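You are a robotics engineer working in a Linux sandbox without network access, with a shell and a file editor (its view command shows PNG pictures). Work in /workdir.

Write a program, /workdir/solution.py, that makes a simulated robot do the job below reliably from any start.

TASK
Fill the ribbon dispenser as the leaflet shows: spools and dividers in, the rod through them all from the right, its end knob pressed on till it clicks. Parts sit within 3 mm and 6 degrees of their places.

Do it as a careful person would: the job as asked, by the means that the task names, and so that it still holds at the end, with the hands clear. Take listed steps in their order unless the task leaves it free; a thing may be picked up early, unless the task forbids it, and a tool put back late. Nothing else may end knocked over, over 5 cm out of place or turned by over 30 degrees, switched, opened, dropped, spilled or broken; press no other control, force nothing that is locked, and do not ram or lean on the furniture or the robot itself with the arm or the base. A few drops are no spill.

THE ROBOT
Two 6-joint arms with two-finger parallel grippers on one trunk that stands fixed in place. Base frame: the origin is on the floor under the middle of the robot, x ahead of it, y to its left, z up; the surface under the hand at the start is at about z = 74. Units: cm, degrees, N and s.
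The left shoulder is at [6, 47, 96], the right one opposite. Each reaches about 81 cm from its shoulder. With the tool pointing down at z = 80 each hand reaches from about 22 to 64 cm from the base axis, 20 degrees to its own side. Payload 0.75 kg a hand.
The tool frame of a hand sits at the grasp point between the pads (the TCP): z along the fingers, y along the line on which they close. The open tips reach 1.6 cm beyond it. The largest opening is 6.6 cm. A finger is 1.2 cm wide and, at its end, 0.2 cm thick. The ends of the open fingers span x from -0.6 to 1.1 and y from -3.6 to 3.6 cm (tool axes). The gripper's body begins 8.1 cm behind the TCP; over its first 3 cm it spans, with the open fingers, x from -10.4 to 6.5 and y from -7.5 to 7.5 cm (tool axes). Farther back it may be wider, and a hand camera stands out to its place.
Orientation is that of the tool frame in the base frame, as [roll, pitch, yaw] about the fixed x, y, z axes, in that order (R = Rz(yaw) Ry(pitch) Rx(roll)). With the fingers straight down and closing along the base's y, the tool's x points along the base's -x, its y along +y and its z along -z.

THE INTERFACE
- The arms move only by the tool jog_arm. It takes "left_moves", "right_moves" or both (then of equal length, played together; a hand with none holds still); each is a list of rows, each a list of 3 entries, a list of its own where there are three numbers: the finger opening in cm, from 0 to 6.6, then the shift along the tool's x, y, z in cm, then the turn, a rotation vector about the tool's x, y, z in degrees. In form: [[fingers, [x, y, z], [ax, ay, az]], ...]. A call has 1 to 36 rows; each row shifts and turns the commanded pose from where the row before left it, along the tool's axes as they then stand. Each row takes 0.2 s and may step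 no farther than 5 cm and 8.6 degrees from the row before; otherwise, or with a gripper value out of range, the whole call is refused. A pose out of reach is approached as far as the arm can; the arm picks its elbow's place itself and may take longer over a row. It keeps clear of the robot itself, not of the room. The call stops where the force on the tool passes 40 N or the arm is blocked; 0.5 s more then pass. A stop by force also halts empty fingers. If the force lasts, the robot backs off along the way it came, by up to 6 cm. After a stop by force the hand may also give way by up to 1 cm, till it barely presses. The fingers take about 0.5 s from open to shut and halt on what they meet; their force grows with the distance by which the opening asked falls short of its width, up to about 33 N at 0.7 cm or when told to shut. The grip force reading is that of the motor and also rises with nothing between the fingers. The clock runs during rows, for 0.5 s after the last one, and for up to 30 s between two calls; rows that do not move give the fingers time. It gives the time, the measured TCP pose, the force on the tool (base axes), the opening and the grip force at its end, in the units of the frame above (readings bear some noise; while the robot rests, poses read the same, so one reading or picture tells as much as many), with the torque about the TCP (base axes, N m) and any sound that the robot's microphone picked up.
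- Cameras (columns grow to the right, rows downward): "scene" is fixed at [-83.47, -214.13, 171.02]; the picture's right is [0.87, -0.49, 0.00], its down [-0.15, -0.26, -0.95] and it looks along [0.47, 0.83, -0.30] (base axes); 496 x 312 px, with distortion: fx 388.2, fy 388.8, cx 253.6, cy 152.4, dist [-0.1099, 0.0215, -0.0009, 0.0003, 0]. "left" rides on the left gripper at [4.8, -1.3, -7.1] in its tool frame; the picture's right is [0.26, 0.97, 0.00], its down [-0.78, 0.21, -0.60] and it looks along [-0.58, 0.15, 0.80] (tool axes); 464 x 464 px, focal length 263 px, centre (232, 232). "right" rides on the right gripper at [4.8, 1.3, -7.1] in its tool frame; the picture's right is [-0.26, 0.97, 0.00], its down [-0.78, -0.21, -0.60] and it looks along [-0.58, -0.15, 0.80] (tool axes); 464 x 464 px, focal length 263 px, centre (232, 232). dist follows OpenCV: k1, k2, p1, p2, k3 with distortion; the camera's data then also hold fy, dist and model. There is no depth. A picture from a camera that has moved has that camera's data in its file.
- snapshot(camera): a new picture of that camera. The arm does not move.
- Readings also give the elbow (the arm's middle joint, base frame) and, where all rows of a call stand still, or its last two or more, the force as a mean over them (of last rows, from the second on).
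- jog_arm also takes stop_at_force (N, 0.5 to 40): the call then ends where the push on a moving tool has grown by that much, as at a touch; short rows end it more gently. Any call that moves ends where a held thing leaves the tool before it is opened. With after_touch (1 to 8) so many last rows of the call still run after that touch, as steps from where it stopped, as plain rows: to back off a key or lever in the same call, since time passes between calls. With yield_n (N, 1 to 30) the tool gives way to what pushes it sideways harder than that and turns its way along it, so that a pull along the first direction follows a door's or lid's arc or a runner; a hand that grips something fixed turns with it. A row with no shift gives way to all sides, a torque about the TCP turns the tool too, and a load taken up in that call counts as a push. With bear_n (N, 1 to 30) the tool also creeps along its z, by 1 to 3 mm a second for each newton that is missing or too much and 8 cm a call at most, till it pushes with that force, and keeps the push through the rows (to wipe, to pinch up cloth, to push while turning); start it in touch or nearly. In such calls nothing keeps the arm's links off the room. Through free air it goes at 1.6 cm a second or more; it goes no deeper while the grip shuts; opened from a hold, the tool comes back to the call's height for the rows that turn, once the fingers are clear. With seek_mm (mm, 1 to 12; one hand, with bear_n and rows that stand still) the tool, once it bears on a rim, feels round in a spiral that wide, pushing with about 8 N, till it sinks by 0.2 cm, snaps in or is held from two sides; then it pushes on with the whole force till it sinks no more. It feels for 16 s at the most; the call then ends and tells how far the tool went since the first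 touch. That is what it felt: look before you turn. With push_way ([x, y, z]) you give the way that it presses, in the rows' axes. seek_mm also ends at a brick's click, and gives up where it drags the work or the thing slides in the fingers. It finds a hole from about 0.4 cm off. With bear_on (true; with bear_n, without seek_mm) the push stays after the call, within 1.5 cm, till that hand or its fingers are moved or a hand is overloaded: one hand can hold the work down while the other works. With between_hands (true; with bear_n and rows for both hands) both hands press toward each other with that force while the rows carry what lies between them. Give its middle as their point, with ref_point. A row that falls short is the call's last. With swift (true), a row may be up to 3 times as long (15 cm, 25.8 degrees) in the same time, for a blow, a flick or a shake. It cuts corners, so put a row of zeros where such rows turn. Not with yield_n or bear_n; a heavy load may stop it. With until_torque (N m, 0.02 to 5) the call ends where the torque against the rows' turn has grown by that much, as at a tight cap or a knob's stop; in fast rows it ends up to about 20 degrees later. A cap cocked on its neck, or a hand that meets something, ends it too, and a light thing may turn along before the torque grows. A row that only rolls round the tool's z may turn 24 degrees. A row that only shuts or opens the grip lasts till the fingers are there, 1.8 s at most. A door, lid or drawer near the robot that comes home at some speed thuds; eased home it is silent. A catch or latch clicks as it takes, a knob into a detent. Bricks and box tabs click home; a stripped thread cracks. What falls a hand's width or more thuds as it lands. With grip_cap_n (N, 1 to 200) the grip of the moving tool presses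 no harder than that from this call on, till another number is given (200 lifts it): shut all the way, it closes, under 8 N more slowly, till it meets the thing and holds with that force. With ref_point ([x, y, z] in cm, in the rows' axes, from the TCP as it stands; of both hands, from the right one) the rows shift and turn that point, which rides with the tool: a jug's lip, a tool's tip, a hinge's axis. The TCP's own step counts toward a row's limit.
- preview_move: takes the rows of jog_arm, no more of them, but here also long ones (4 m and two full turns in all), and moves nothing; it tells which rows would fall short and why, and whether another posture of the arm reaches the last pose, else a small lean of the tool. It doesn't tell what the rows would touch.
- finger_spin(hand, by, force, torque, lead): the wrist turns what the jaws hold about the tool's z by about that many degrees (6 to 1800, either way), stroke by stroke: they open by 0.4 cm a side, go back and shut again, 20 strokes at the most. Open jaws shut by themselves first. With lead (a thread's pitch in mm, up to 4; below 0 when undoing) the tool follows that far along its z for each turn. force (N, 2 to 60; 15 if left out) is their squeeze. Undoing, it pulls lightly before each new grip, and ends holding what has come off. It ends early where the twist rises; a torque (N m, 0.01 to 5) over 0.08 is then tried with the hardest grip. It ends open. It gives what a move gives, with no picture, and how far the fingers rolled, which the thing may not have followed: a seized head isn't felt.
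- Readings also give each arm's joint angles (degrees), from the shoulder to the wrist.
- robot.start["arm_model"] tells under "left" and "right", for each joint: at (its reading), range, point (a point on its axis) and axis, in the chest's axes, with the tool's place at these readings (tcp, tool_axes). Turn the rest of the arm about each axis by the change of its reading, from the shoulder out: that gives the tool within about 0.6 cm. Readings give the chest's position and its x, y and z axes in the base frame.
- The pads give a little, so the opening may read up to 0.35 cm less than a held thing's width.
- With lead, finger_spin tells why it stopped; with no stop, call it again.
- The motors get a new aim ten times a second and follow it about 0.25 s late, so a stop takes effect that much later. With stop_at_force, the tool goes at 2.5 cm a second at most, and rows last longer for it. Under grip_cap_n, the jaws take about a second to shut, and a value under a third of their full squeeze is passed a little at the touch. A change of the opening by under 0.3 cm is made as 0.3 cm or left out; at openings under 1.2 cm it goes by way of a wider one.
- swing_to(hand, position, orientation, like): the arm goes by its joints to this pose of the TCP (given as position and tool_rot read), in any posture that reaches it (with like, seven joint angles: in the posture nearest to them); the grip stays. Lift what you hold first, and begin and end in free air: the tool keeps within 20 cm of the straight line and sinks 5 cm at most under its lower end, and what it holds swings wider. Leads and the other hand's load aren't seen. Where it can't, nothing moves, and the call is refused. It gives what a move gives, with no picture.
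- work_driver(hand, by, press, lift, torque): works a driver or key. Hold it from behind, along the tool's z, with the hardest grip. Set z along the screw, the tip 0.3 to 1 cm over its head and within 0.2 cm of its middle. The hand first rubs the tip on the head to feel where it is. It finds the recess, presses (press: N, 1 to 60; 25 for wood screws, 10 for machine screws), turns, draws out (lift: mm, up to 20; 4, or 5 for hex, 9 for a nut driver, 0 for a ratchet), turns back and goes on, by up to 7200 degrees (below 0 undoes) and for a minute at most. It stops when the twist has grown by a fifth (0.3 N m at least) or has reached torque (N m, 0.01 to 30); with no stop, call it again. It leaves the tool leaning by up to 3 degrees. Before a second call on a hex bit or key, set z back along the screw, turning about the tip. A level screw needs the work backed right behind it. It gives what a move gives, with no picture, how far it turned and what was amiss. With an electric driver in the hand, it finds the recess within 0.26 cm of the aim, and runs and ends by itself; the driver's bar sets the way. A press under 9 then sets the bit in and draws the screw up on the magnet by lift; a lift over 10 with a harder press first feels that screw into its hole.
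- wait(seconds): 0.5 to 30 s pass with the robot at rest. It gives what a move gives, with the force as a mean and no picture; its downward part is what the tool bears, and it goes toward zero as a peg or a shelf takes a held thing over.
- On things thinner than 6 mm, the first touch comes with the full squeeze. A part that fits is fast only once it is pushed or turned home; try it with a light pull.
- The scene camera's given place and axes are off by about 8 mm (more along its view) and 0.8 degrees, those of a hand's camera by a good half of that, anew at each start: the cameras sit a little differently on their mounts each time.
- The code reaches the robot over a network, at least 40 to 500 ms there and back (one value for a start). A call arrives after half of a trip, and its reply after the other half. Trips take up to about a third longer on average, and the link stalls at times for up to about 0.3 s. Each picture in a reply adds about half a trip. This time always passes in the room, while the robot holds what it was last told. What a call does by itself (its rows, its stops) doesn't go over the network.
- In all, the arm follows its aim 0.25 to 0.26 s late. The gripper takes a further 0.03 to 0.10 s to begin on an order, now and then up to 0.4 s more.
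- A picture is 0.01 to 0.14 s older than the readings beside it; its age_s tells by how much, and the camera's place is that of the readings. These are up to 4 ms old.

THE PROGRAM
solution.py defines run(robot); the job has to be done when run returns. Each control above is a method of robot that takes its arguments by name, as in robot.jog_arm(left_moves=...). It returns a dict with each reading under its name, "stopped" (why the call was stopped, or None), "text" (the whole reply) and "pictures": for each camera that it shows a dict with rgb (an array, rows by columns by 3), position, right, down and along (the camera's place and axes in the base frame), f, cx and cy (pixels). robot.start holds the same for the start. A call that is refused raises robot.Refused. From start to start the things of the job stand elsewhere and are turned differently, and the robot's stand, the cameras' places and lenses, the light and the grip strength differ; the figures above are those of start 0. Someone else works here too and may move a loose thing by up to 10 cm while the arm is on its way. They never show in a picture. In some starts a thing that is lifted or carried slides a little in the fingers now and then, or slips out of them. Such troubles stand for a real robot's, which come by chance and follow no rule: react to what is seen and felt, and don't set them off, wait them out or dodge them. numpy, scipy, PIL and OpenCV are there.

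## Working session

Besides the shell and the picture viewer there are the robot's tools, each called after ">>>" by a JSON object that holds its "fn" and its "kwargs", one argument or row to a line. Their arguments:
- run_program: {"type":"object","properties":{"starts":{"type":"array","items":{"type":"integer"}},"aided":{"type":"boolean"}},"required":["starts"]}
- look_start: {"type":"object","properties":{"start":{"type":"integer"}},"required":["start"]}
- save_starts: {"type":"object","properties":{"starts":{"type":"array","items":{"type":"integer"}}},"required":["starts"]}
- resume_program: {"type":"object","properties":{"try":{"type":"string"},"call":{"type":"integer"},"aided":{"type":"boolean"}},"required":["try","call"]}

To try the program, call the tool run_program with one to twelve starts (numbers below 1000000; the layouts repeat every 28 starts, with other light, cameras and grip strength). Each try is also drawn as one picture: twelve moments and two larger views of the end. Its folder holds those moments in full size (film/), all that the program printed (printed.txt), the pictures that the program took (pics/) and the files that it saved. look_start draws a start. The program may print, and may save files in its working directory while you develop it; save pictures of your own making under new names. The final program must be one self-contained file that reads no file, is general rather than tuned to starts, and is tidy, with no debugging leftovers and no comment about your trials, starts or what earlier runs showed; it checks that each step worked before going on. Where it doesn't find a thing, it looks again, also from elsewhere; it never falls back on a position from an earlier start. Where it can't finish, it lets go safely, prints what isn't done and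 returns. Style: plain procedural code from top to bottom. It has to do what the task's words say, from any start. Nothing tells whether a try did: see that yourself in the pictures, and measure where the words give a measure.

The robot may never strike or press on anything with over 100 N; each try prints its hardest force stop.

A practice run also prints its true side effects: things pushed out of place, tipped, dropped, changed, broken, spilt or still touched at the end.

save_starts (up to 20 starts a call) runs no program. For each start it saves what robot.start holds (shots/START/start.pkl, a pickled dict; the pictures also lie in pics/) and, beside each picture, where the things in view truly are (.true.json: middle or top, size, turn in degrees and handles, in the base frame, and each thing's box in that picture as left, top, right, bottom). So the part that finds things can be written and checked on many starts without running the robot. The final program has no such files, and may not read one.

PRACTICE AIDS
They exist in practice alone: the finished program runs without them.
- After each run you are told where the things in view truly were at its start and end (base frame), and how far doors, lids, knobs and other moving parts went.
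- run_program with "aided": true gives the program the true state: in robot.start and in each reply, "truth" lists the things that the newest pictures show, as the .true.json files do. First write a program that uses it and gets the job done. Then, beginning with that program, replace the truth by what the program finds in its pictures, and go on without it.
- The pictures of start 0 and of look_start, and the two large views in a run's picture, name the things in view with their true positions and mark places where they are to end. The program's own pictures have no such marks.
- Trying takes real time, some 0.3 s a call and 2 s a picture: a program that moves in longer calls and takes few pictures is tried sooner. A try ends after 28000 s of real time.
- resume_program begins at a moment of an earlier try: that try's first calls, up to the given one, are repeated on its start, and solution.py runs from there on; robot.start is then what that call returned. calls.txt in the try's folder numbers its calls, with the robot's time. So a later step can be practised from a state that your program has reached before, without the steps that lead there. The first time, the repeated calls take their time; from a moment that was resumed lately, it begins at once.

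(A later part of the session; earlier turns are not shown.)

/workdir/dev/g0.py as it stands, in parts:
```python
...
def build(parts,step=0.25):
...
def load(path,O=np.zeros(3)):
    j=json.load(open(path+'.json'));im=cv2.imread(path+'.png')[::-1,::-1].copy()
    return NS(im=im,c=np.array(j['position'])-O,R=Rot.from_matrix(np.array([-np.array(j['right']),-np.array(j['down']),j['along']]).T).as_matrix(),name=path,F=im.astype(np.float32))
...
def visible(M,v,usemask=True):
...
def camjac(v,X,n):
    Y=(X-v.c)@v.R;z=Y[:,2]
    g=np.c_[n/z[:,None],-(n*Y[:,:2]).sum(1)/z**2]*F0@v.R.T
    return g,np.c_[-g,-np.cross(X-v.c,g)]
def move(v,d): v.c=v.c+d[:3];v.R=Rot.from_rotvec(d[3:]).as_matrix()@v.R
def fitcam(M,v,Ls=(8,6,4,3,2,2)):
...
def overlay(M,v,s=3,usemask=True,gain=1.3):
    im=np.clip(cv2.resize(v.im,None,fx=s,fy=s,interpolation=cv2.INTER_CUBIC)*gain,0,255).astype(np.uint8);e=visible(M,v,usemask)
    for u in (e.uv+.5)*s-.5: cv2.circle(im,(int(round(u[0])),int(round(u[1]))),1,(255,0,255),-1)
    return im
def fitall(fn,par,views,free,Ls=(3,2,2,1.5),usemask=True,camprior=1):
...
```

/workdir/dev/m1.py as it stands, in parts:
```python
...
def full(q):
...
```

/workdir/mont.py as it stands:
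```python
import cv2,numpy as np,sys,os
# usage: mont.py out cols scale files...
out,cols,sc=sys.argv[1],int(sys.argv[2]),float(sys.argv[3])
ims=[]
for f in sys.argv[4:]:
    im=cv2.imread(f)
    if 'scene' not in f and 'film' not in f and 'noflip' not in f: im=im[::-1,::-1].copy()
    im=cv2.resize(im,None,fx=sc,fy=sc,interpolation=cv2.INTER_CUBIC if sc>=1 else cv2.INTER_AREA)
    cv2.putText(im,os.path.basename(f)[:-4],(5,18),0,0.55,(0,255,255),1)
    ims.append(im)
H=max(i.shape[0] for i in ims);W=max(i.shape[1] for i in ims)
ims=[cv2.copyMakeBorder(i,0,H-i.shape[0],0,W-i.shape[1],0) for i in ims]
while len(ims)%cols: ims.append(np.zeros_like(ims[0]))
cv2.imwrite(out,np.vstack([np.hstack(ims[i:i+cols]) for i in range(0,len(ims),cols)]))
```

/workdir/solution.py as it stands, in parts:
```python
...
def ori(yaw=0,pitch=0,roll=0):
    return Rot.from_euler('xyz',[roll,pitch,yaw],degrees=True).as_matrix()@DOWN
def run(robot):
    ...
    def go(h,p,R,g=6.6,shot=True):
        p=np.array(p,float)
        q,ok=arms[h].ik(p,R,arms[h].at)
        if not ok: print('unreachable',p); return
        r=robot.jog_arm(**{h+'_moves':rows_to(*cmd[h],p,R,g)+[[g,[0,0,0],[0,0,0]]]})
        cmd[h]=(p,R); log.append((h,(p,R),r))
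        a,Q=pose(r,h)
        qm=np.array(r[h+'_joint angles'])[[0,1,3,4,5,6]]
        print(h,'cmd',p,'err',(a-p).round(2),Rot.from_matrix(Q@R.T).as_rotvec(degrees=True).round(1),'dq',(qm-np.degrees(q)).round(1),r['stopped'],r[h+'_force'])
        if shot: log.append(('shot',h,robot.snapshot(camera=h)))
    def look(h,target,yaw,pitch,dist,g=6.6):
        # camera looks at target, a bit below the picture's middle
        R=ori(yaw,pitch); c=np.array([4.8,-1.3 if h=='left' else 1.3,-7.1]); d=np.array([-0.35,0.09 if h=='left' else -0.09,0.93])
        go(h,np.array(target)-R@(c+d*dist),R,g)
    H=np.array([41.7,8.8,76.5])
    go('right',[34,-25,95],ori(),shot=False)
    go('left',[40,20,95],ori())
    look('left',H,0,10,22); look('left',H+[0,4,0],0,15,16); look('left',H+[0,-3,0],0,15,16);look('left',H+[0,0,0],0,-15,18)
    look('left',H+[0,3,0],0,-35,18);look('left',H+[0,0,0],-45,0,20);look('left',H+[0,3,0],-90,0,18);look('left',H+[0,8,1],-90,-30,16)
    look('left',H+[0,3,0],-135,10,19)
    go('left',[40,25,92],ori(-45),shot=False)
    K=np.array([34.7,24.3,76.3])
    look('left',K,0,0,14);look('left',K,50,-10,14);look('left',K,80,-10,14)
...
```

View /workdir/v/a.png

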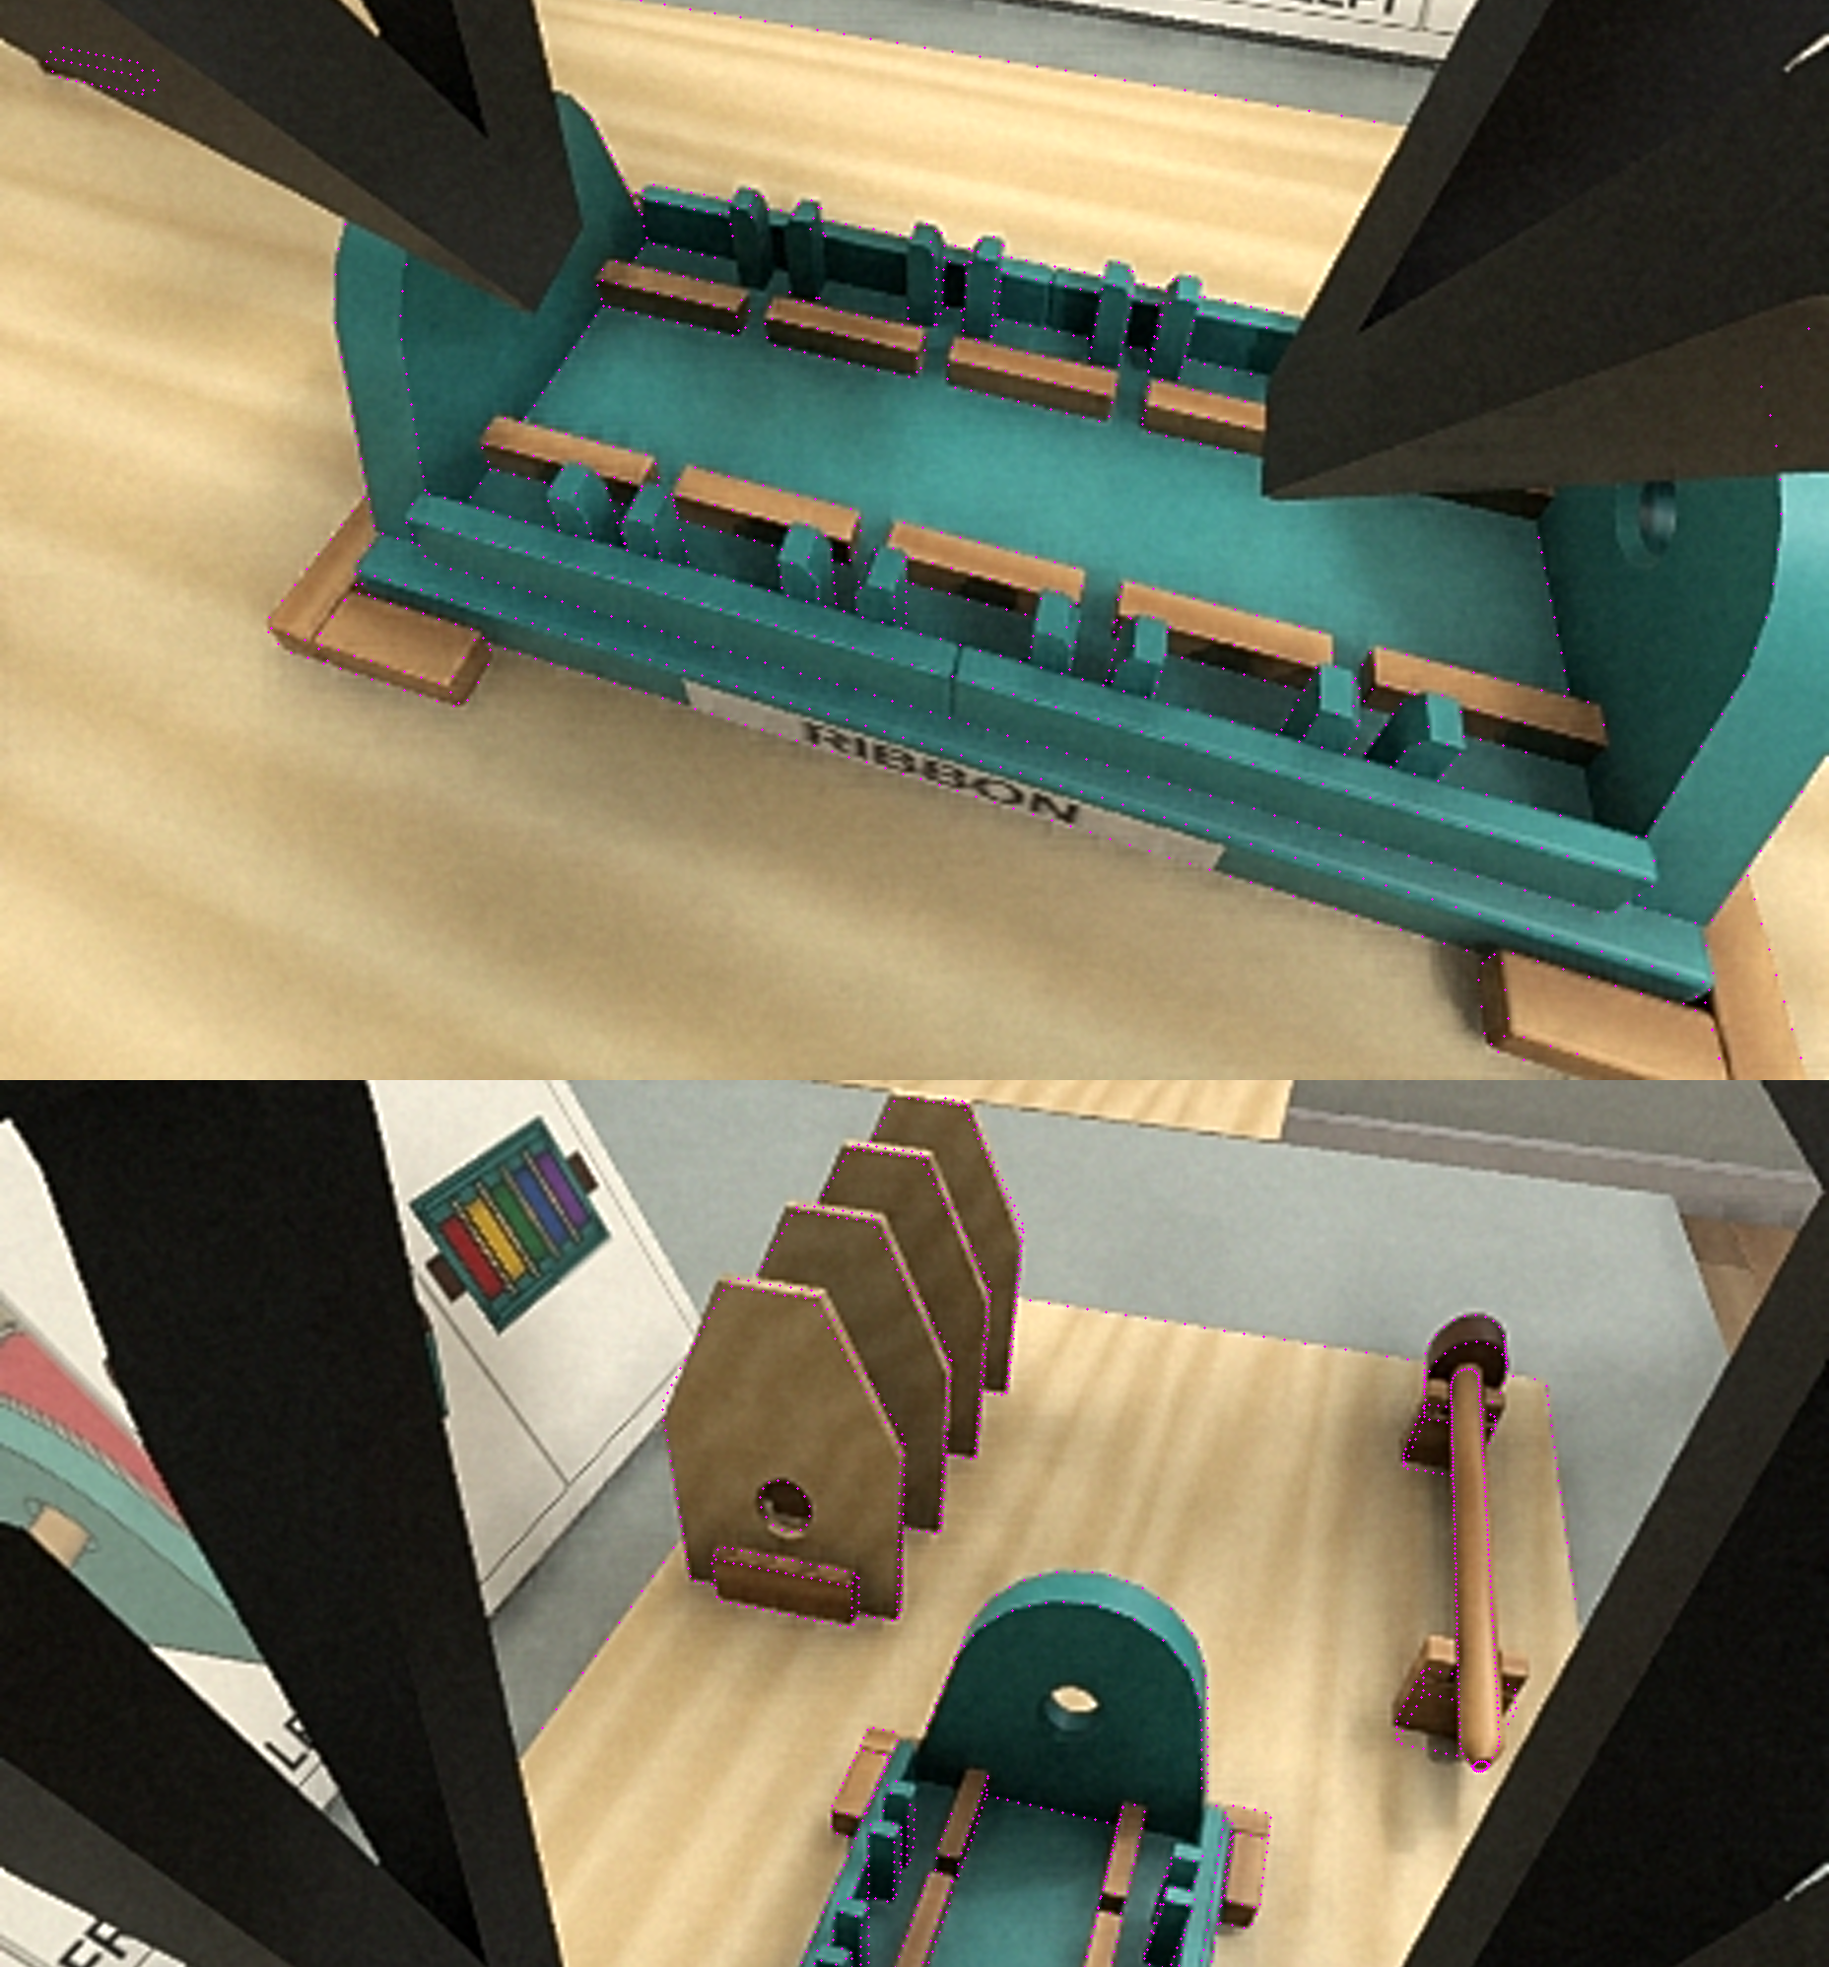

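```bash
cd /workdir/dev && cat > m2.py <<'EOF'
from m1 import *
par,views=pickle.load(open('m1.pkl','rb'))
par.update(dsh=4.6,bz=1.2,vh=2.1,v1=-14.8,vx=1.2,rtip=-11.2)
O=np.array([41.7,8.8,74.9]);P='/workdir/runs/005_start0/pics/'
M=build(full(par));rng=np.random.default_rng(0)
def auto(name,e0,h):
    v=load(name,O);c0,R0=v.c,v.R;best=(0,)
    tcp=c0+R0@np.array([0,0,8.6])
    for t in range(10):
        w=np.radians(np.array(e0)+(rng.normal(0,1.5,3) if t else 0))
        v.c,v.R=c0,R0;move(v,np.r_[np.cross(w,c0-tcp),w]);s=fitcam(M,v,(14,10,6,4,2))
        if s>best[0]:best=(s,v.c,v.R)
        if s>.5:break
    s,v.c,v.R=best;print(name[-9:],round(s,2),(v.c-c0).round(2),Rot.from_matrix(v.R@R0.T).as_rotvec(degrees=True).round(2));return v,s
for n in ('030','032','035','039','000'):
    v,s=auto(P+n+'_left',[1,1.5,.5],'left')
    if s>.3: views.append(v)
for n in ('058','060','062','066','068','071','073','077','000'):
    v,s=auto(P+n+'_right',[0,0,0],'right')
    if s>.3: views.append(v)
free=[k for k in par if k not in ('eo','by','bx')];par['eo']=8.7;par['bx']=0
fitall(full,par,views,free,(5,4,3,3,2,2,1.5,1.5))
pickle.dump((par,views),open('m2.pkl','wb'))
for v in views:
    u=load(v.name,O);print(v.name[-9:],(v.c-u.c).round(2),Rot.from_matrix(v.R@u.R.T).as_rotvec(degrees=True).round(2))
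M=build(full(par));g=lambda n:[v for v in views if n in v.name][0]
cv2.imwrite('/workdir/v/a.png',np.hstack([overlay(M,g('073_r'),3)[200:1300,:1000],overlay(M,g('032_l'),3)[200:1300,200:1000]]))
EOF
time python3 m2.py
```

```text
/030_left 0.54 [ 0.63  0.11 -0.2 ] [1.29 1.42 1.58]
/032_left 0.48 [ 1.1  -0.51 -0.21] [2.98 2.24 2.55]
/035_left 0.53 [ 0.71  0.73 -0.03] [1.47 2.01 1.63]
/039_left 0.62 [0.57 0.13 0.14] [0.11 2.23 0.66]
/000_left 0.58 [ 0.61 -0.05  0.13] [0.17 2.3  0.59]
058_right 0.64 [-0.74  0.2  -0.22] [-0.8  -2.47  0.78]
060_right 0.49 [-0.55 -0.11 -0.22] [-1.22 -2.68  1.15]
062_right 0.6 [-0.06 -0.17 -0.14] [-2.1  -1.21  0.63]
066_right 0.72 [-0.56  0.13 -0.16] [-0.79 -1.85  0.75]
068_right 0.65 [-0.55  0.07 -0.07] [-0.99 -1.52  1.23]
071_right 0.59 [-0.73  0.08 -0.27] [ 0.02 -2.2   1.12]
073_right 0.57 [-0.28 -0.12 -0.08] [-0.51 -1.91  1.32]
077_right 0.59 [-0.17 -0.06 -0.06] [-0.78 -2.28  0.83]
000_right 0.63 [-0.52  0.15 -0.09] [-0.32 -1.93  0.09]
inl 0.9307916904430963 rx0=1.516 rx1=1.994 rh=1.886 p=3.206 g=0.526 ribx0=2.632 ribx1=3.165 ribh=3.176 rg=0.254 rt=0.746 rc=0.394 rz=2.884? sx=4.879 sy=9.577 sxi=4.130 syi=8.831 sh=0.760 bh=1.193 hz=3.871? ey=7.712 ex=3.408 wx0=3.195 wx1=3.597 wh=2.346 wy=7.685 sly=6.619 slx=1.912 er=2.600 hr=0.711 dx=8.819 dy=-15.034 dp=4.513 dsh=4.512 dtop=1.206 dhz=2.690 dhr=0.822 bl=1.968 bg=0.291 bw=0.841 bz=1.341 kx=-7.015 ky=15.515 kz=1.349 kr=1.191 kl=0.951 ksx0=0.727 ksx1=1.222 ksy=1.485 ksh=0.387? rdx=-9.089 rdz=2.013 rr=0.453 rtip=-11.218 rcone=-11.723? rtr=0.191 rhead=-30.092 rend=-32.024 rhr=1.182 v1=-15.057 v2=-28.775 vw=0.478 vx=1.149 vh=2.162 cx0=1.511 cx1=2.006 cl=1.688 ch=0.672 c1x=7.545 c2x=-2.989 cy0=16.043 cy1=24.060 cy2=32.081
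/008_left [0.69 0.34 0.11] [1.33 1.89 0.35]
/010_left [0.69 0.29 0.15] [1.01 2.01 0.37]
/012_left [0.67 0.42 0.11] [1.2  1.84 0.09]
/014_left [ 0.94  0.41 -0.02] [1.61 1.38 1.54]
/017_left [1.4  0.5  0.06] [ 1.5  -0.51  2.6 ]
/019_left [0.59 0.07 0.09] [1.22 1.88 0.87]
/021_left [0.36 0.03 0.03] [0.92 2.22 0.87]
/024_left [0.38 0.48 1.19] [ 2.42  2.3  -0.5 ]
/026_left [ 0.14  0.27 -0.12] [1.12 1.97 1.27]
/030_left [0.76 0.27 0.04] [0.98 1.99 1.02]
/032_left [ 1.12 -0.39 -0.  ] [2.53 2.32 2.62]
/035_left [ 0.71  0.77 -0.06] [1.53 2.06 1.52]
/039_left [0.53 0.04 0.19] [0.24 2.14 0.65]
/000_left [0.4  0.01 0.16] [0.08 2.03 0.66]
058_right [-0.6   0.09 -0.05] [-0.68 -2.    0.86]
060_right [-0.3  -0.17 -0.07] [-1.19 -1.76  1.18]
062_right [-0.11 -0.25 -0.16] [-2.03 -1.57  0.65]
066_right [-0.58 -0.   -0.09] [-0.61 -1.9   0.79]
068_right [-0.59 -0.11 -0.13] [-0.74 -1.73  1.37]
071_right [-0.65  0.04  0.07] [-0.06 -1.52  1.2 ]
073_right [-0.21 -0.16 -0.1 ] [-0.48 -1.94  1.42]
077_right [-0.19 -0.06 -0.02] [-0.84 -2.24  0.75]
000_right [-0.55  0.15 -0.02] [-0.4  -1.96  0.12]
real	0m20.368s
user	0m22.700s
sys	0m0.925s
```

View /workdir/v/a.png

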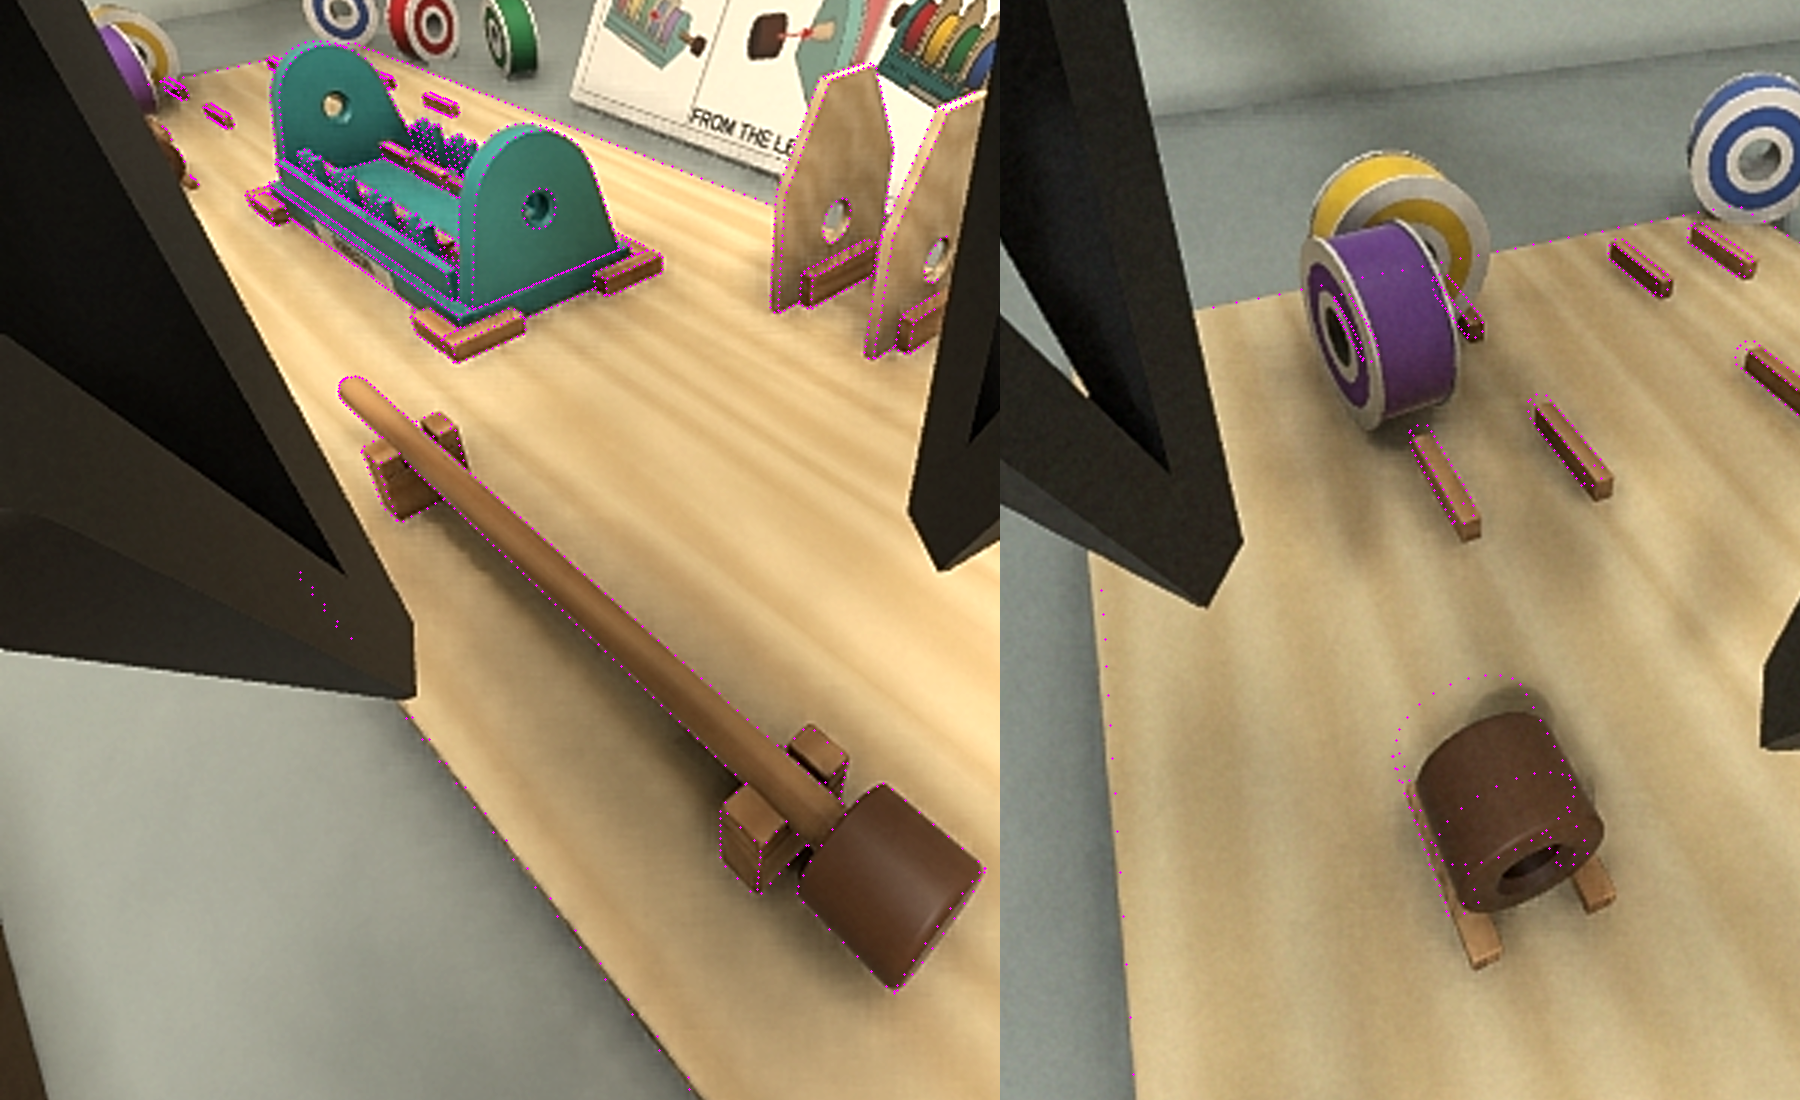

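```bash
cd /workdir
python3 - <<'EOF'
s=open('/workdir/solution.py').read()
i=s.index("    H=np.array([41.7"); j=s.index("    pickle.dump")
s=s[:i]+'''    Rr=ori(90,-50)
    go('right',[36,-15,97],ori(45,-20),shot=False)
    go('right',[36,-8,97],Rr,shot=False)
    go('left',[36,20,97],ori(0),shot=False)
    for yaw,g in ((0,6.6),(0,0),(-45,6.6),(-90,6.6),(-90,3),(-90,0),(-135,4),(-60,4),(0,4),(45,4),(90,4)):
        go('left',[36,6,96],ori(yaw),g,shot=False); log.append(('shot','right',robot.snapshot(camera='right')))
    go('right',[36,-20,97],ori(90,-60),shot=False)
    for yaw,g in ((90,6.6),(0,6.6),(-90,6.6)):
        go('left',[36,6,92],ori(yaw),g,shot=False); log.append(('shot','right',robot.snapshot(camera='right')))
    go('left',[36,25,100],ori(0,-60),shot=False)
    go('right',[36,-20,100],ori(0,-60),shot=False)
    for g in (6.6,5.5,4.5,3.5,2.4,1.5,0.4,0):
        go('left',[36,25,100],ori(0,-60),g); go('right',[36,-20,100],ori(0,-60),g); print(log[-2][2]['left_gripper_width'],log[-2][2]['right_gripper_width'])
'''+s[j:]
s=s.replace("+[[g,[0,0,0],[0,0,0]]]})","+[[g,[0,0,0],[0,0,0]]]*3})")
open('/workdir/solution.py','w').write(s)
EOF
```

```text
(no output)
```

>>> {"fn": "run_program", "kwargs": {
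  "starts": [1]
}}

```text
start 1: the program ran to its end; ended at 102 s after 68 calls; force stops 0; side effects: none; picture: runs/006_start1/film.png
truly, at the start (base frame, cm): red satin spool middle [58.7, 28.4, 76.5], turned 4.0 degrees; yellow satin spool middle [38.4, 39.3, 77.4], turned -119.0 degrees; green satin spool middle [52.9, 17.1, 77.4], turned 149.0 degrees; blue satin spool middle [56.0, 43.4, 75.1], turned 139.0 degrees; purple satin spool middle [45.1, 31.1, 77.4], turned -107.0 degrees; spool divider middle [50.5, -11.2, 78.8], turned -90.0 degrees; spool divider middle [50.5, -15.7, 78.8], turned -90.0 degrees; spool divider middle [50.5, -20.2, 78.8], turned -90.0 degrees; spool divider middle [50.5, -24.7, 78.8], turned -90.0 degrees; spool rod middle [32.6, -17.8, 76.9], turned -180.0 degrees; end knob middle [34.7, 19.3, 76.3], turned -90.0 degrees; ribbon holder middle [41.7, 3.8, 78.1], turned -90.0 degrees; ribbon dispenser board middle [41.7, 3.8, 75.5], turned -90.0 degrees; leaflet middle [73.5, 1.5, 87.3], turned -94.0 degrees
truly, at the end (base frame, cm): red satin spool middle [58.7, 28.4, 76.5], turned 4.0 degrees; yellow satin spool middle [38.4, 39.3, 77.4], turned -119.0 degrees; green satin spool middle [52.9, 17.1, 77.4], turned 149.0 degrees; blue satin spool middle [56.0, 43.4, 75.1], turned 139.0 degrees; purple satin spool middle [45.1, 31.1, 77.4], turned -107.0 degrees; spool divider middle [50.5, -11.2, 78.8], turned -90.0 degrees; spool divider middle [50.5, -15.7, 78.8], turned -90.0 degrees; spool divider middle [50.5, -20.2, 78.8], turned -90.0 degrees; spool divider middle [50.5, -24.7, 78.8], turned -90.0 degrees; spool rod middle [32.6, -17.8, 76.9], turned -180.0 degrees; end knob middle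 [34.7, 19.3, 76.3], turned -90.0 degrees; ribbon holder middle [41.7, 3.8, 78.1], turned -90.0 degrees; ribbon dispenser board middle [41.7, 3.8, 75.5], turned -90.0 degrees
4 -0.12] [0.4 0.  0.3] dq [-0.   0.3 -0.2 -0.3  0.4  0.3] None [-1.5, 2.3, -0.6]
left cmd [ 36.  25. 100.] err [ 0.24  0.06 -0.24] [-0.1  0.1  0.2] dq [-0.5  0.6 -0.1 -0.5 -0.4  0.5] None [2.8, -4.1, -0.5]
right cmd [ 36. -20. 100.] err [ 0.3  -0.27 -1.25] [ 0.4  0.1 41.7] dq [ -23.7  -10.6   14.3  247.5  -48.1 -284.1] None [3.6, 2.3, -1.7]
left cmd [ 36.  25. 100.] err [ 0.2   0.09 -0.27] [-0.   0.1  0.2] dq [-0.5  0.5  0.1 -0.5 -0.3  0.5] None [2.0, -1.4, -1.2]
right cmd [ 36. -20. 100.] err [ 0.25 -0.27 -1.28] [ 0.5  0.3 41.7] dq [ -23.7  -10.6   14.4  248.   -48.1 -284.5] None [2.4, 1.1, -0.5]
6.6 6.6
left cmd [ 36.  25. 100.] err [ 0.16  0.17 -0.28] [0.1 0.1 0.5] dq [-0.3  0.5  0.1 -0.3 -0.   0.5] None [0.3, -1.0, -1.1]
right cmd [ 36. -20. 100.] err [ 0.19 -0.31 -1.32] [ 0.3  0.3 41.7] dq [ -23.6  -10.6   14.5  248.4  -48.2 -285. ] None [1.9, 1.2, -1.5]
5.51 5.51
left cmd [ 36.  25. 100.] err [ 0.14  0.13 -0.28] [0.  0.1 0.4] dq [-0.3  0.4  0.2 -0.3 -0.1  0.5] None [0.9, -2.2, 0.2]
right cmd [ 36. -20. 100.] err [ 0.19 -0.32 -1.29] [ 0.3  0.2 41.6] dq [ -23.6  -10.7   14.5  249.6  -48.2 -286.1] None [2.5, 1.1, -1.1]
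4.5 4.5
left cmd [ 36.  25. 100.] err [ 0.12  0.21 -0.27] [0.  0.2 0.6] dq [-0.3  0.4  0.2 -0.2  0.1  0.5] None [0.9, 0.4, -0.7]
right cmd [ 36. -20. 100.] err [ 0.13 -0.32 -1.33] [ 0.6  0.4 41.4] dq [ -23.5  -10.7   14.5  250.3  -48.3 -286.4] None [1.1, 0.5, -2.7]
3.51 3.51
left cmd [ 36.  25. 100.] err [ 0.07  0.12 -0.28] [-0.1  0.2  0.3] dq [-0.3  0.4  0.2 -0.1 -0.1  0.5] None [1.6, -1.0, -0.9]
right cmd [ 36. -20. 100.] err [ 0.08 -0.29 -1.34] [ 0.1  0.4 41.8] dq [ -23.5  -10.8   14.5  249.5  -48.4 -286.3] None [0.0, 0.2, -1.7]
2.39 2.39
left cmd [ 36.  25. 100.] err [ 0.06  0.01 -0.3 ] [-0.3  0.3  0.1] dq [-0.3  0.3  0.2 -0.2 -0.5  0.5] None [1.0, -2.6, -0.6]
right cmd [ 36. -20. 100.] err [ 0.1  -0.29 -1.33] [ 0.2  0.4 41.7] dq [ -23.4  -10.8   14.5  249.7  -48.4 -286.3] None [1.1, 0.6, -0.5]
1.51 1.51
left cmd [ 36.  25. 100.] err [ 0.15  0.07 -0.11] [-0.1 -0.2  0.1] dq [-0.3  0.3  0.2 -0.8 -0.2  0.8] None [1.4, -1.7, -1.1]
right cmd [ 36. -20. 100.] err [ 0.08 -0.17 -1.19] [ 0.2 -0.  42.2] dq [ -23.4  -10.8   14.5  247.8  -48.  -284.8] None [1.5, 1.9, 0.4]
0.39 0.39
left cmd [ 36.  25. 100.] err [ 0.13  0.08 -0.12] [-0.3 -0.2  0.2] dq [-0.3  0.3  0.3 -0.8 -0.2  1. ] None [0.7, -0.5, 1.1]
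right cmd [ 36. -20. 100.] err [ 0.   -0.19 -1.3 ] [-0.   0.2 42.3] dq [ -23.4  -10.9   14.6  247.2  -48.3 -284.3] None [0.3, 0.3, -1.2]
0.0 0.0
```

```bash
cd /workdir && P=runs/006_start1/pics; F=($(ls $P/*_right.png)); ls $P/*.png | xargs -n1 basename | tr '\n' ' '; python3 mont.py v/a.png 4 1 ${F[1]} ${F[2]} ${F[3]} ${F[4]} ${F[6]} ${F[7]} ${F[10]} ${F[11]} ${F[12]} ${F[13]} ${F[14]} ${F[17]}; python3 -c "
import cv2,numpy as np
a=cv2.imread('v/a.png');cv2.imwrite('v/a.png',(255*(a/255.)**.6).astype(np.uint8))"
```

```text
000_left.png 000_right.png 000_scene.png 008_right.png 011_right.png 014_right.png 016_right.png 019_right.png 021_right.png 024_right.png 026_right.png 029_right.png 031_right.png 034_right.png 037_right.png 040_right.png 042_right.png 047_left.png 050_right.png 052_left.png 054_right.png 057_left.png 059_right.png 061_left.png 064_right.png 066_left.png 069_right.png 071_left.png 073_right.png 076_left.png 078_right.png 080_left.png 083_right.png 
```

View /workdir/v/a.png

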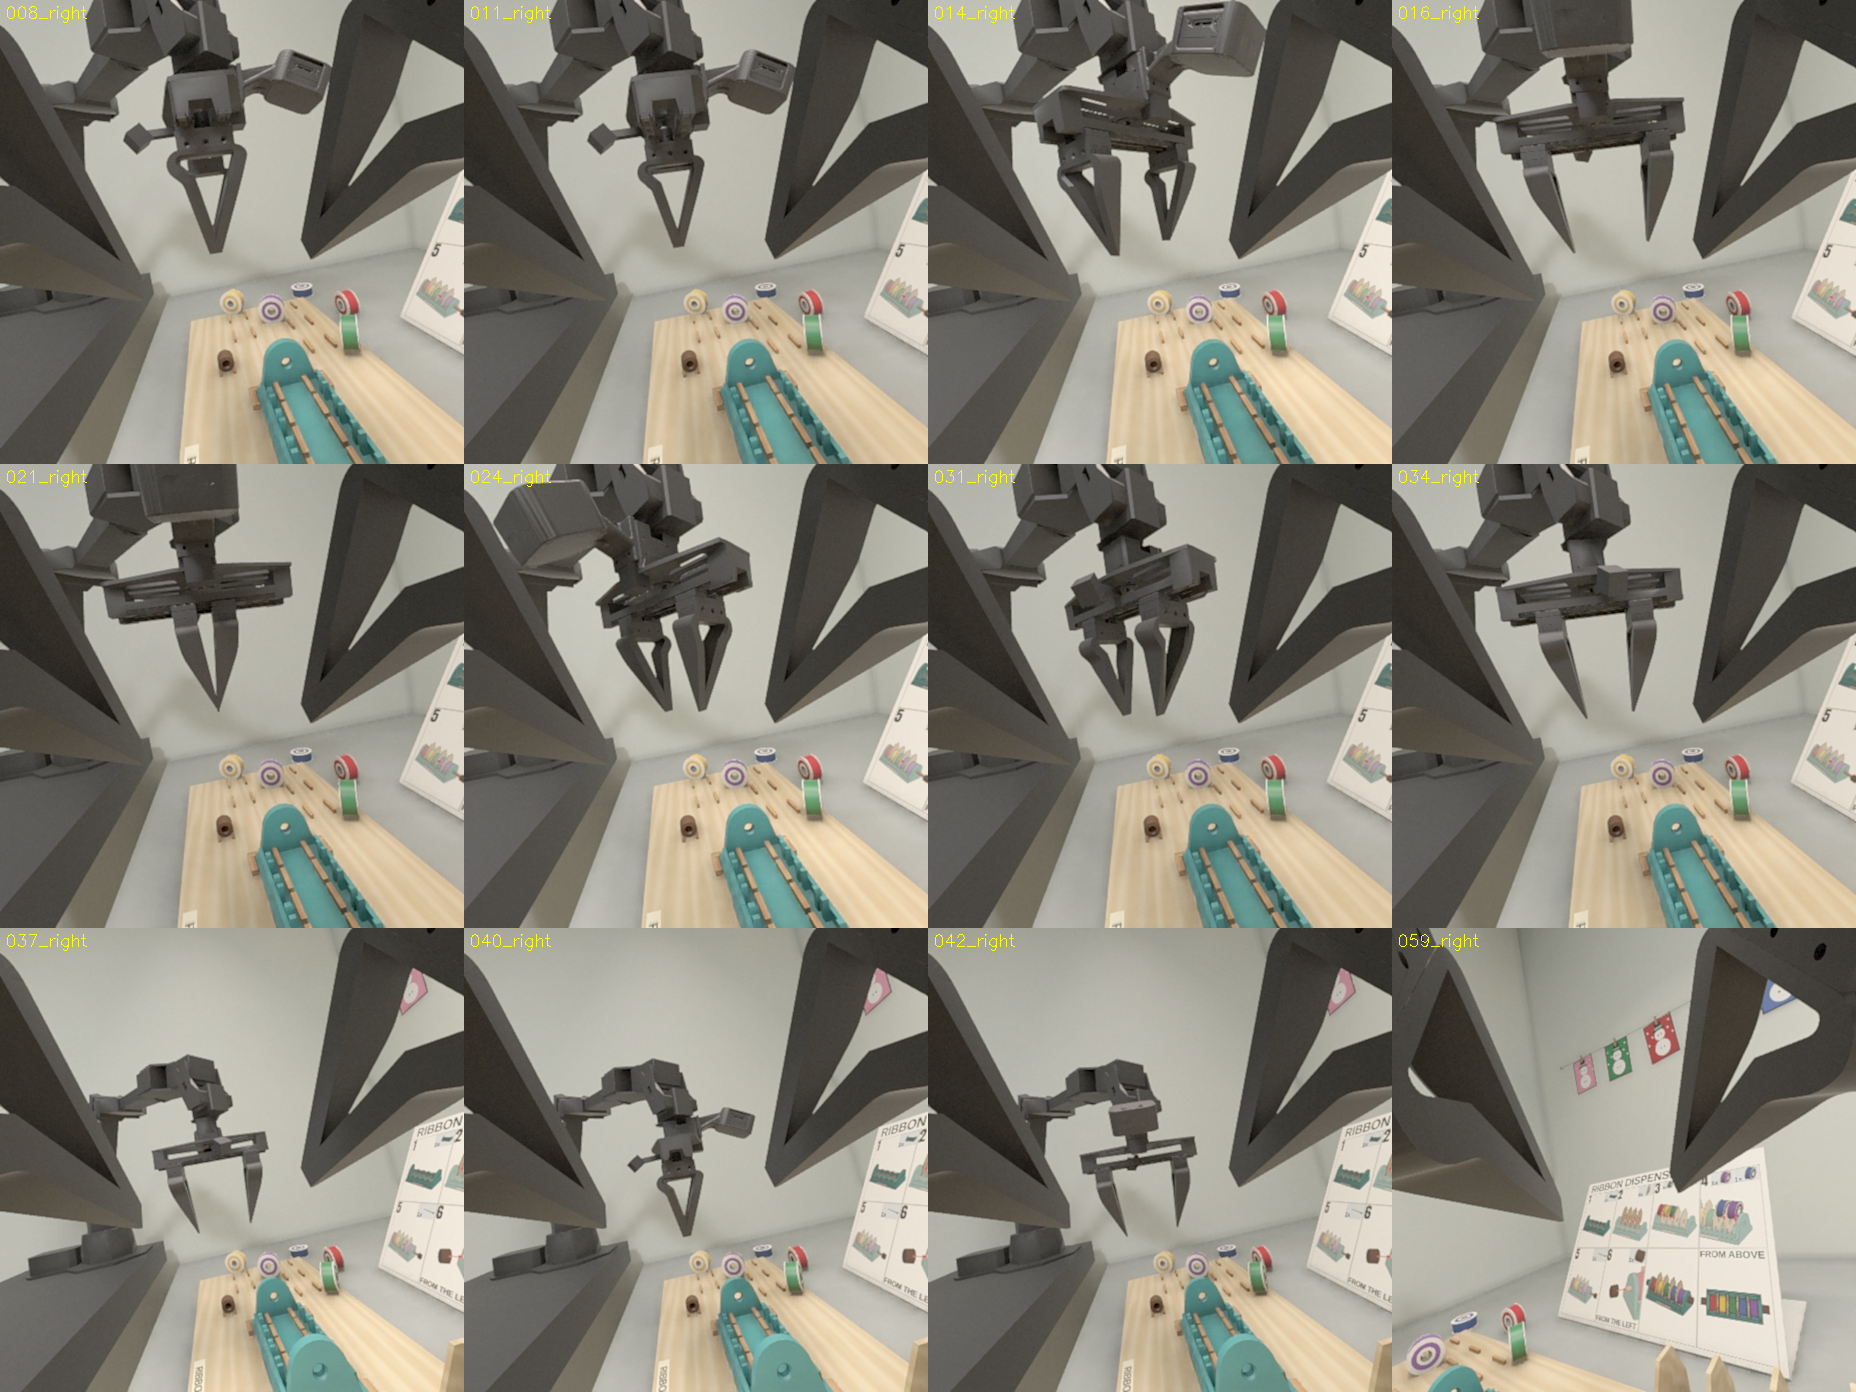

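```bash
cd /workdir/dev && cat > m3.py <<'EOF'
from g0 import *
import glob
par=dict(zt=1.6,a0=-.6,a1=.6,i0=0.,o0=.2,b0=-1.9,b1=1.9,i1=.3,o1=2.0,ao0=0.,ao1=0.,bo0=0.,bo1=0.)
ZB=-3.5
def fingers(q,g):
    P=[]
    for s in (1,-1):
        v=[[q['a0'],q['i0'],q['zt']],[q['a1'],q['i0'],q['zt']],[q['a0'],q['o0'],q['zt']],[q['a1'],q['o0'],q['zt']],
           [q['b0'],q['i1'],ZB],[q['b1'],q['i1'],ZB],[q['b0'],q['o1'],ZB],[q['b1'],q['o1'],ZB]]
        P.append(((np.array(v)+[0,g/2,0])*[1,s,1],'black'))
    return P
def own(path,h,g):
    v=load(path);s=-1 if h=='left' else 1
    v.c=np.array([4.8,1.28*s,-7.09]);r=np.array([-.256*s,.9667,0]);a=np.array([-.577,-.153*s,.8025])
    v.R=Rot.from_matrix(np.c_[-r,-np.cross(a,r),a]).as_matrix();v.g=g;return v
views=[]
P='/workdir/runs/006_start1/pics/'
for n,m,g in zip(('047','052','057','061','066','071'),('050','054','059','064','069','073'),(6.6,5.51,4.5,3.51,2.39,1.51)):
    v=own(P+n+'_left','left',g);v.grp=0;views.append(v);v=own(P+m+'_right','right',g);v.grp=1;views.append(v)
P='/workdir/runs/005_start0/pics/'
for n,g in zip(('000','042','044','047','049'),(6.6,5,4,3,2)):
    v=own(P+n+'_left','left',g);v.grp=2;views.append(v)
G=3
for s in range(2,28):
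    for h in ('left','right'):
        v=own(f'/workdir/shots/{s}/pics/000_{h}',h,6.6);v.grp=G;G+=1;views.append(v)
def sil(M,v,L):
    e=visible(M,v,False);X=M.V[M.I[e.k]]*(1-M.T[e.k])+M.V[M.J[e.k]]*M.T[e.k]
    ok=(e.ma!=e.mb)&(X[:,2]>-2.2);e=NS(**{k:x[ok] for k,x in vars(e).items()})
    e.n=e.n*np.where(e.ma=='black',1,-1)[:,None]
    s=np.arange(-L-1,L+1.01,.5);Pp=(e.uv[:,None]+s[None,:,None]*e.n[:,None]).astype(np.float32)
    prof=cv2.remap(v.F.mean(2),Pp[...,0],Pp[...,1],cv2.INTER_CUBIC,borderMode=cv2.BORDER_REPLICATE)
    g=prof[:,2:]-prof[:,:-2];s=s[1:-1];sc=g*(prof[:,:-2]<90)
    j=sc.argmax(1).clip(1,len(s)-2);i=np.arange(len(j));a,b,c=g[i,j-1],g[i,j],g[i,j+1]
    return e,s[j]+.5*np.clip(.5*(a-c)/np.minimum(a-2*b+c,-1e-6),-1,1),np.clip(b/20,0,1)*(b>8)
free=['a0','a1','i0','o0','b0','b1','i1','o1','zt'];n=len(free);tot=np.zeros((G,6))
for L in (25,25,20,15,10,6,4,3,2,2):
    Js=[];R=[];Ws=[]
    for v in views:
        M=build(fingers(par,v.g),.1);dV=[(np.vstack([p[0] for p in fingers({**par,k:par[k]+1e-3},v.g)])-M.V)/1e-3 for k in free]
        e,off,w=sil(M,v,L);lin=lambda V:V[M.I[e.k]]*(1-M.T[e.k])+V[M.J[e.k]]*M.T[e.k]
        g,Jc=camjac(v,lin(M.V),e.n);J=np.zeros((len(w),n+6*G))
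        for a in range(n):J[:,a]=(g*lin(dV[a])).sum(1)
        J[:,n+6*v.grp:n+6*v.grp+6]=Jc;Js.append(J);R.append(off);Ws.append(w)
    J=np.vstack(Js);off=np.concatenate(R);w=np.concatenate(Ws);d=np.zeros(J.shape[1]);pr=np.r_[[1]*n,np.tile([10,10,10,1e4,1e4,1e4],G)]
    for it in range(6):
        r=off-J@d;W=w/(1+(r/(L/4))**2)**(1 if it else 0)
        d=np.linalg.solve(J.T@(J*W[:,None])+np.diag(pr),J.T@(W*off)-pr*np.r_[[0]*n,tot.ravel()])
    for a,k in enumerate(free):par[k]+=d[a]
    tot+=d[n:].reshape(-1,6)
    for v in views:move(v,d[n+6*v.grp:][:6])
    print(L,round((w*(np.abs(r)<.5)).sum()/w.sum(),2),' '.join(f'{k}={par[k]:.3f}' for k in free))
print(tot[:,:3].mean(0).round(3),tot[:,:3].std(0).round(3),np.degrees(tot[:,3:]).mean(0).round(2),np.degrees(tot[:,3:]).std(0).round(2))
print(tot[:3,:3].round(2),np.degrees(tot[:3,3:]).round(2))
ims=[overlay(build(fingers(par,v.g),.1),v,2,False,2)[:700] for v in (views[0],views[6],views[11],views[30])]
cv2.imwrite('/workdir/v/a.png',np.vstack([np.hstack(ims[:2]),np.hstack(ims[2:])]))
EOF
time python3 m3.py
```

```text
25 0.65 a0=-0.154 a1=0.896 i0=-0.003 o0=0.198 b0=-1.896 b1=1.848 i1=0.457 o1=2.412 zt=1.501
25 0.77 a0=-0.197 a1=0.825 i0=-0.002 o0=0.150 b0=-1.935 b1=1.822 i1=0.468 o1=2.419 zt=1.592
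20 0.82 a0=-0.197 a1=0.810 i0=0.002 o0=0.169 b0=-1.926 b1=1.831 i1=0.467 o1=2.416 zt=1.612
15 0.86 a0=-0.194 a1=0.812 i0=0.002 o0=0.165 b0=-1.941 b1=1.835 i1=0.473 o1=2.399 zt=1.604
10 0.91 a0=-0.188 a1=0.817 i0=-0.001 o0=0.148 b0=-1.978 b1=1.831 i1=0.487 o1=2.426 zt=1.613
6 0.94 a0=-0.180 a1=0.821 i0=-0.002 o0=0.149 b0=-1.985 b1=1.833 i1=0.491 o1=2.416 zt=1.605
4 0.95 a0=-0.176 a1=0.822 i0=-0.003 o0=0.151 b0=-1.981 b1=1.839 i1=0.492 o1=2.412 zt=1.602
3 0.95 a0=-0.173 a1=0.823 i0=-0.003 o0=0.153 b0=-1.976 b1=1.845 i1=0.492 o1=2.409 zt=1.600
2 0.96 a0=-0.165 a1=0.829 i0=-0.003 o0=0.160 b0=-1.965 b1=1.856 i1=0.491 o1=2.404 zt=1.600
2 0.96 a0=-0.149 a1=0.846 i0=-0.002 o0=0.159 b0=-1.935 b1=1.864 i1=0.487 o1=2.386 zt=1.559
[-0.    -0.072  0.   ] [0.308 0.274 0.439] [ 0.01 -0.    0.04] [0.26 0.31 0.43]
[[ 0.24 -0.13 -0.34]
 [ 0.43 -0.14 -0.46]
 [-0.35 -0.03  0.13]] [[-0.07  0.4  -0.13]
 [ 0.02  0.21  0.03]
 [-0.08 -0.21 -0.1 ]]
real	0m10.631s
user	0m13.562s
sys	0m0.844s
```

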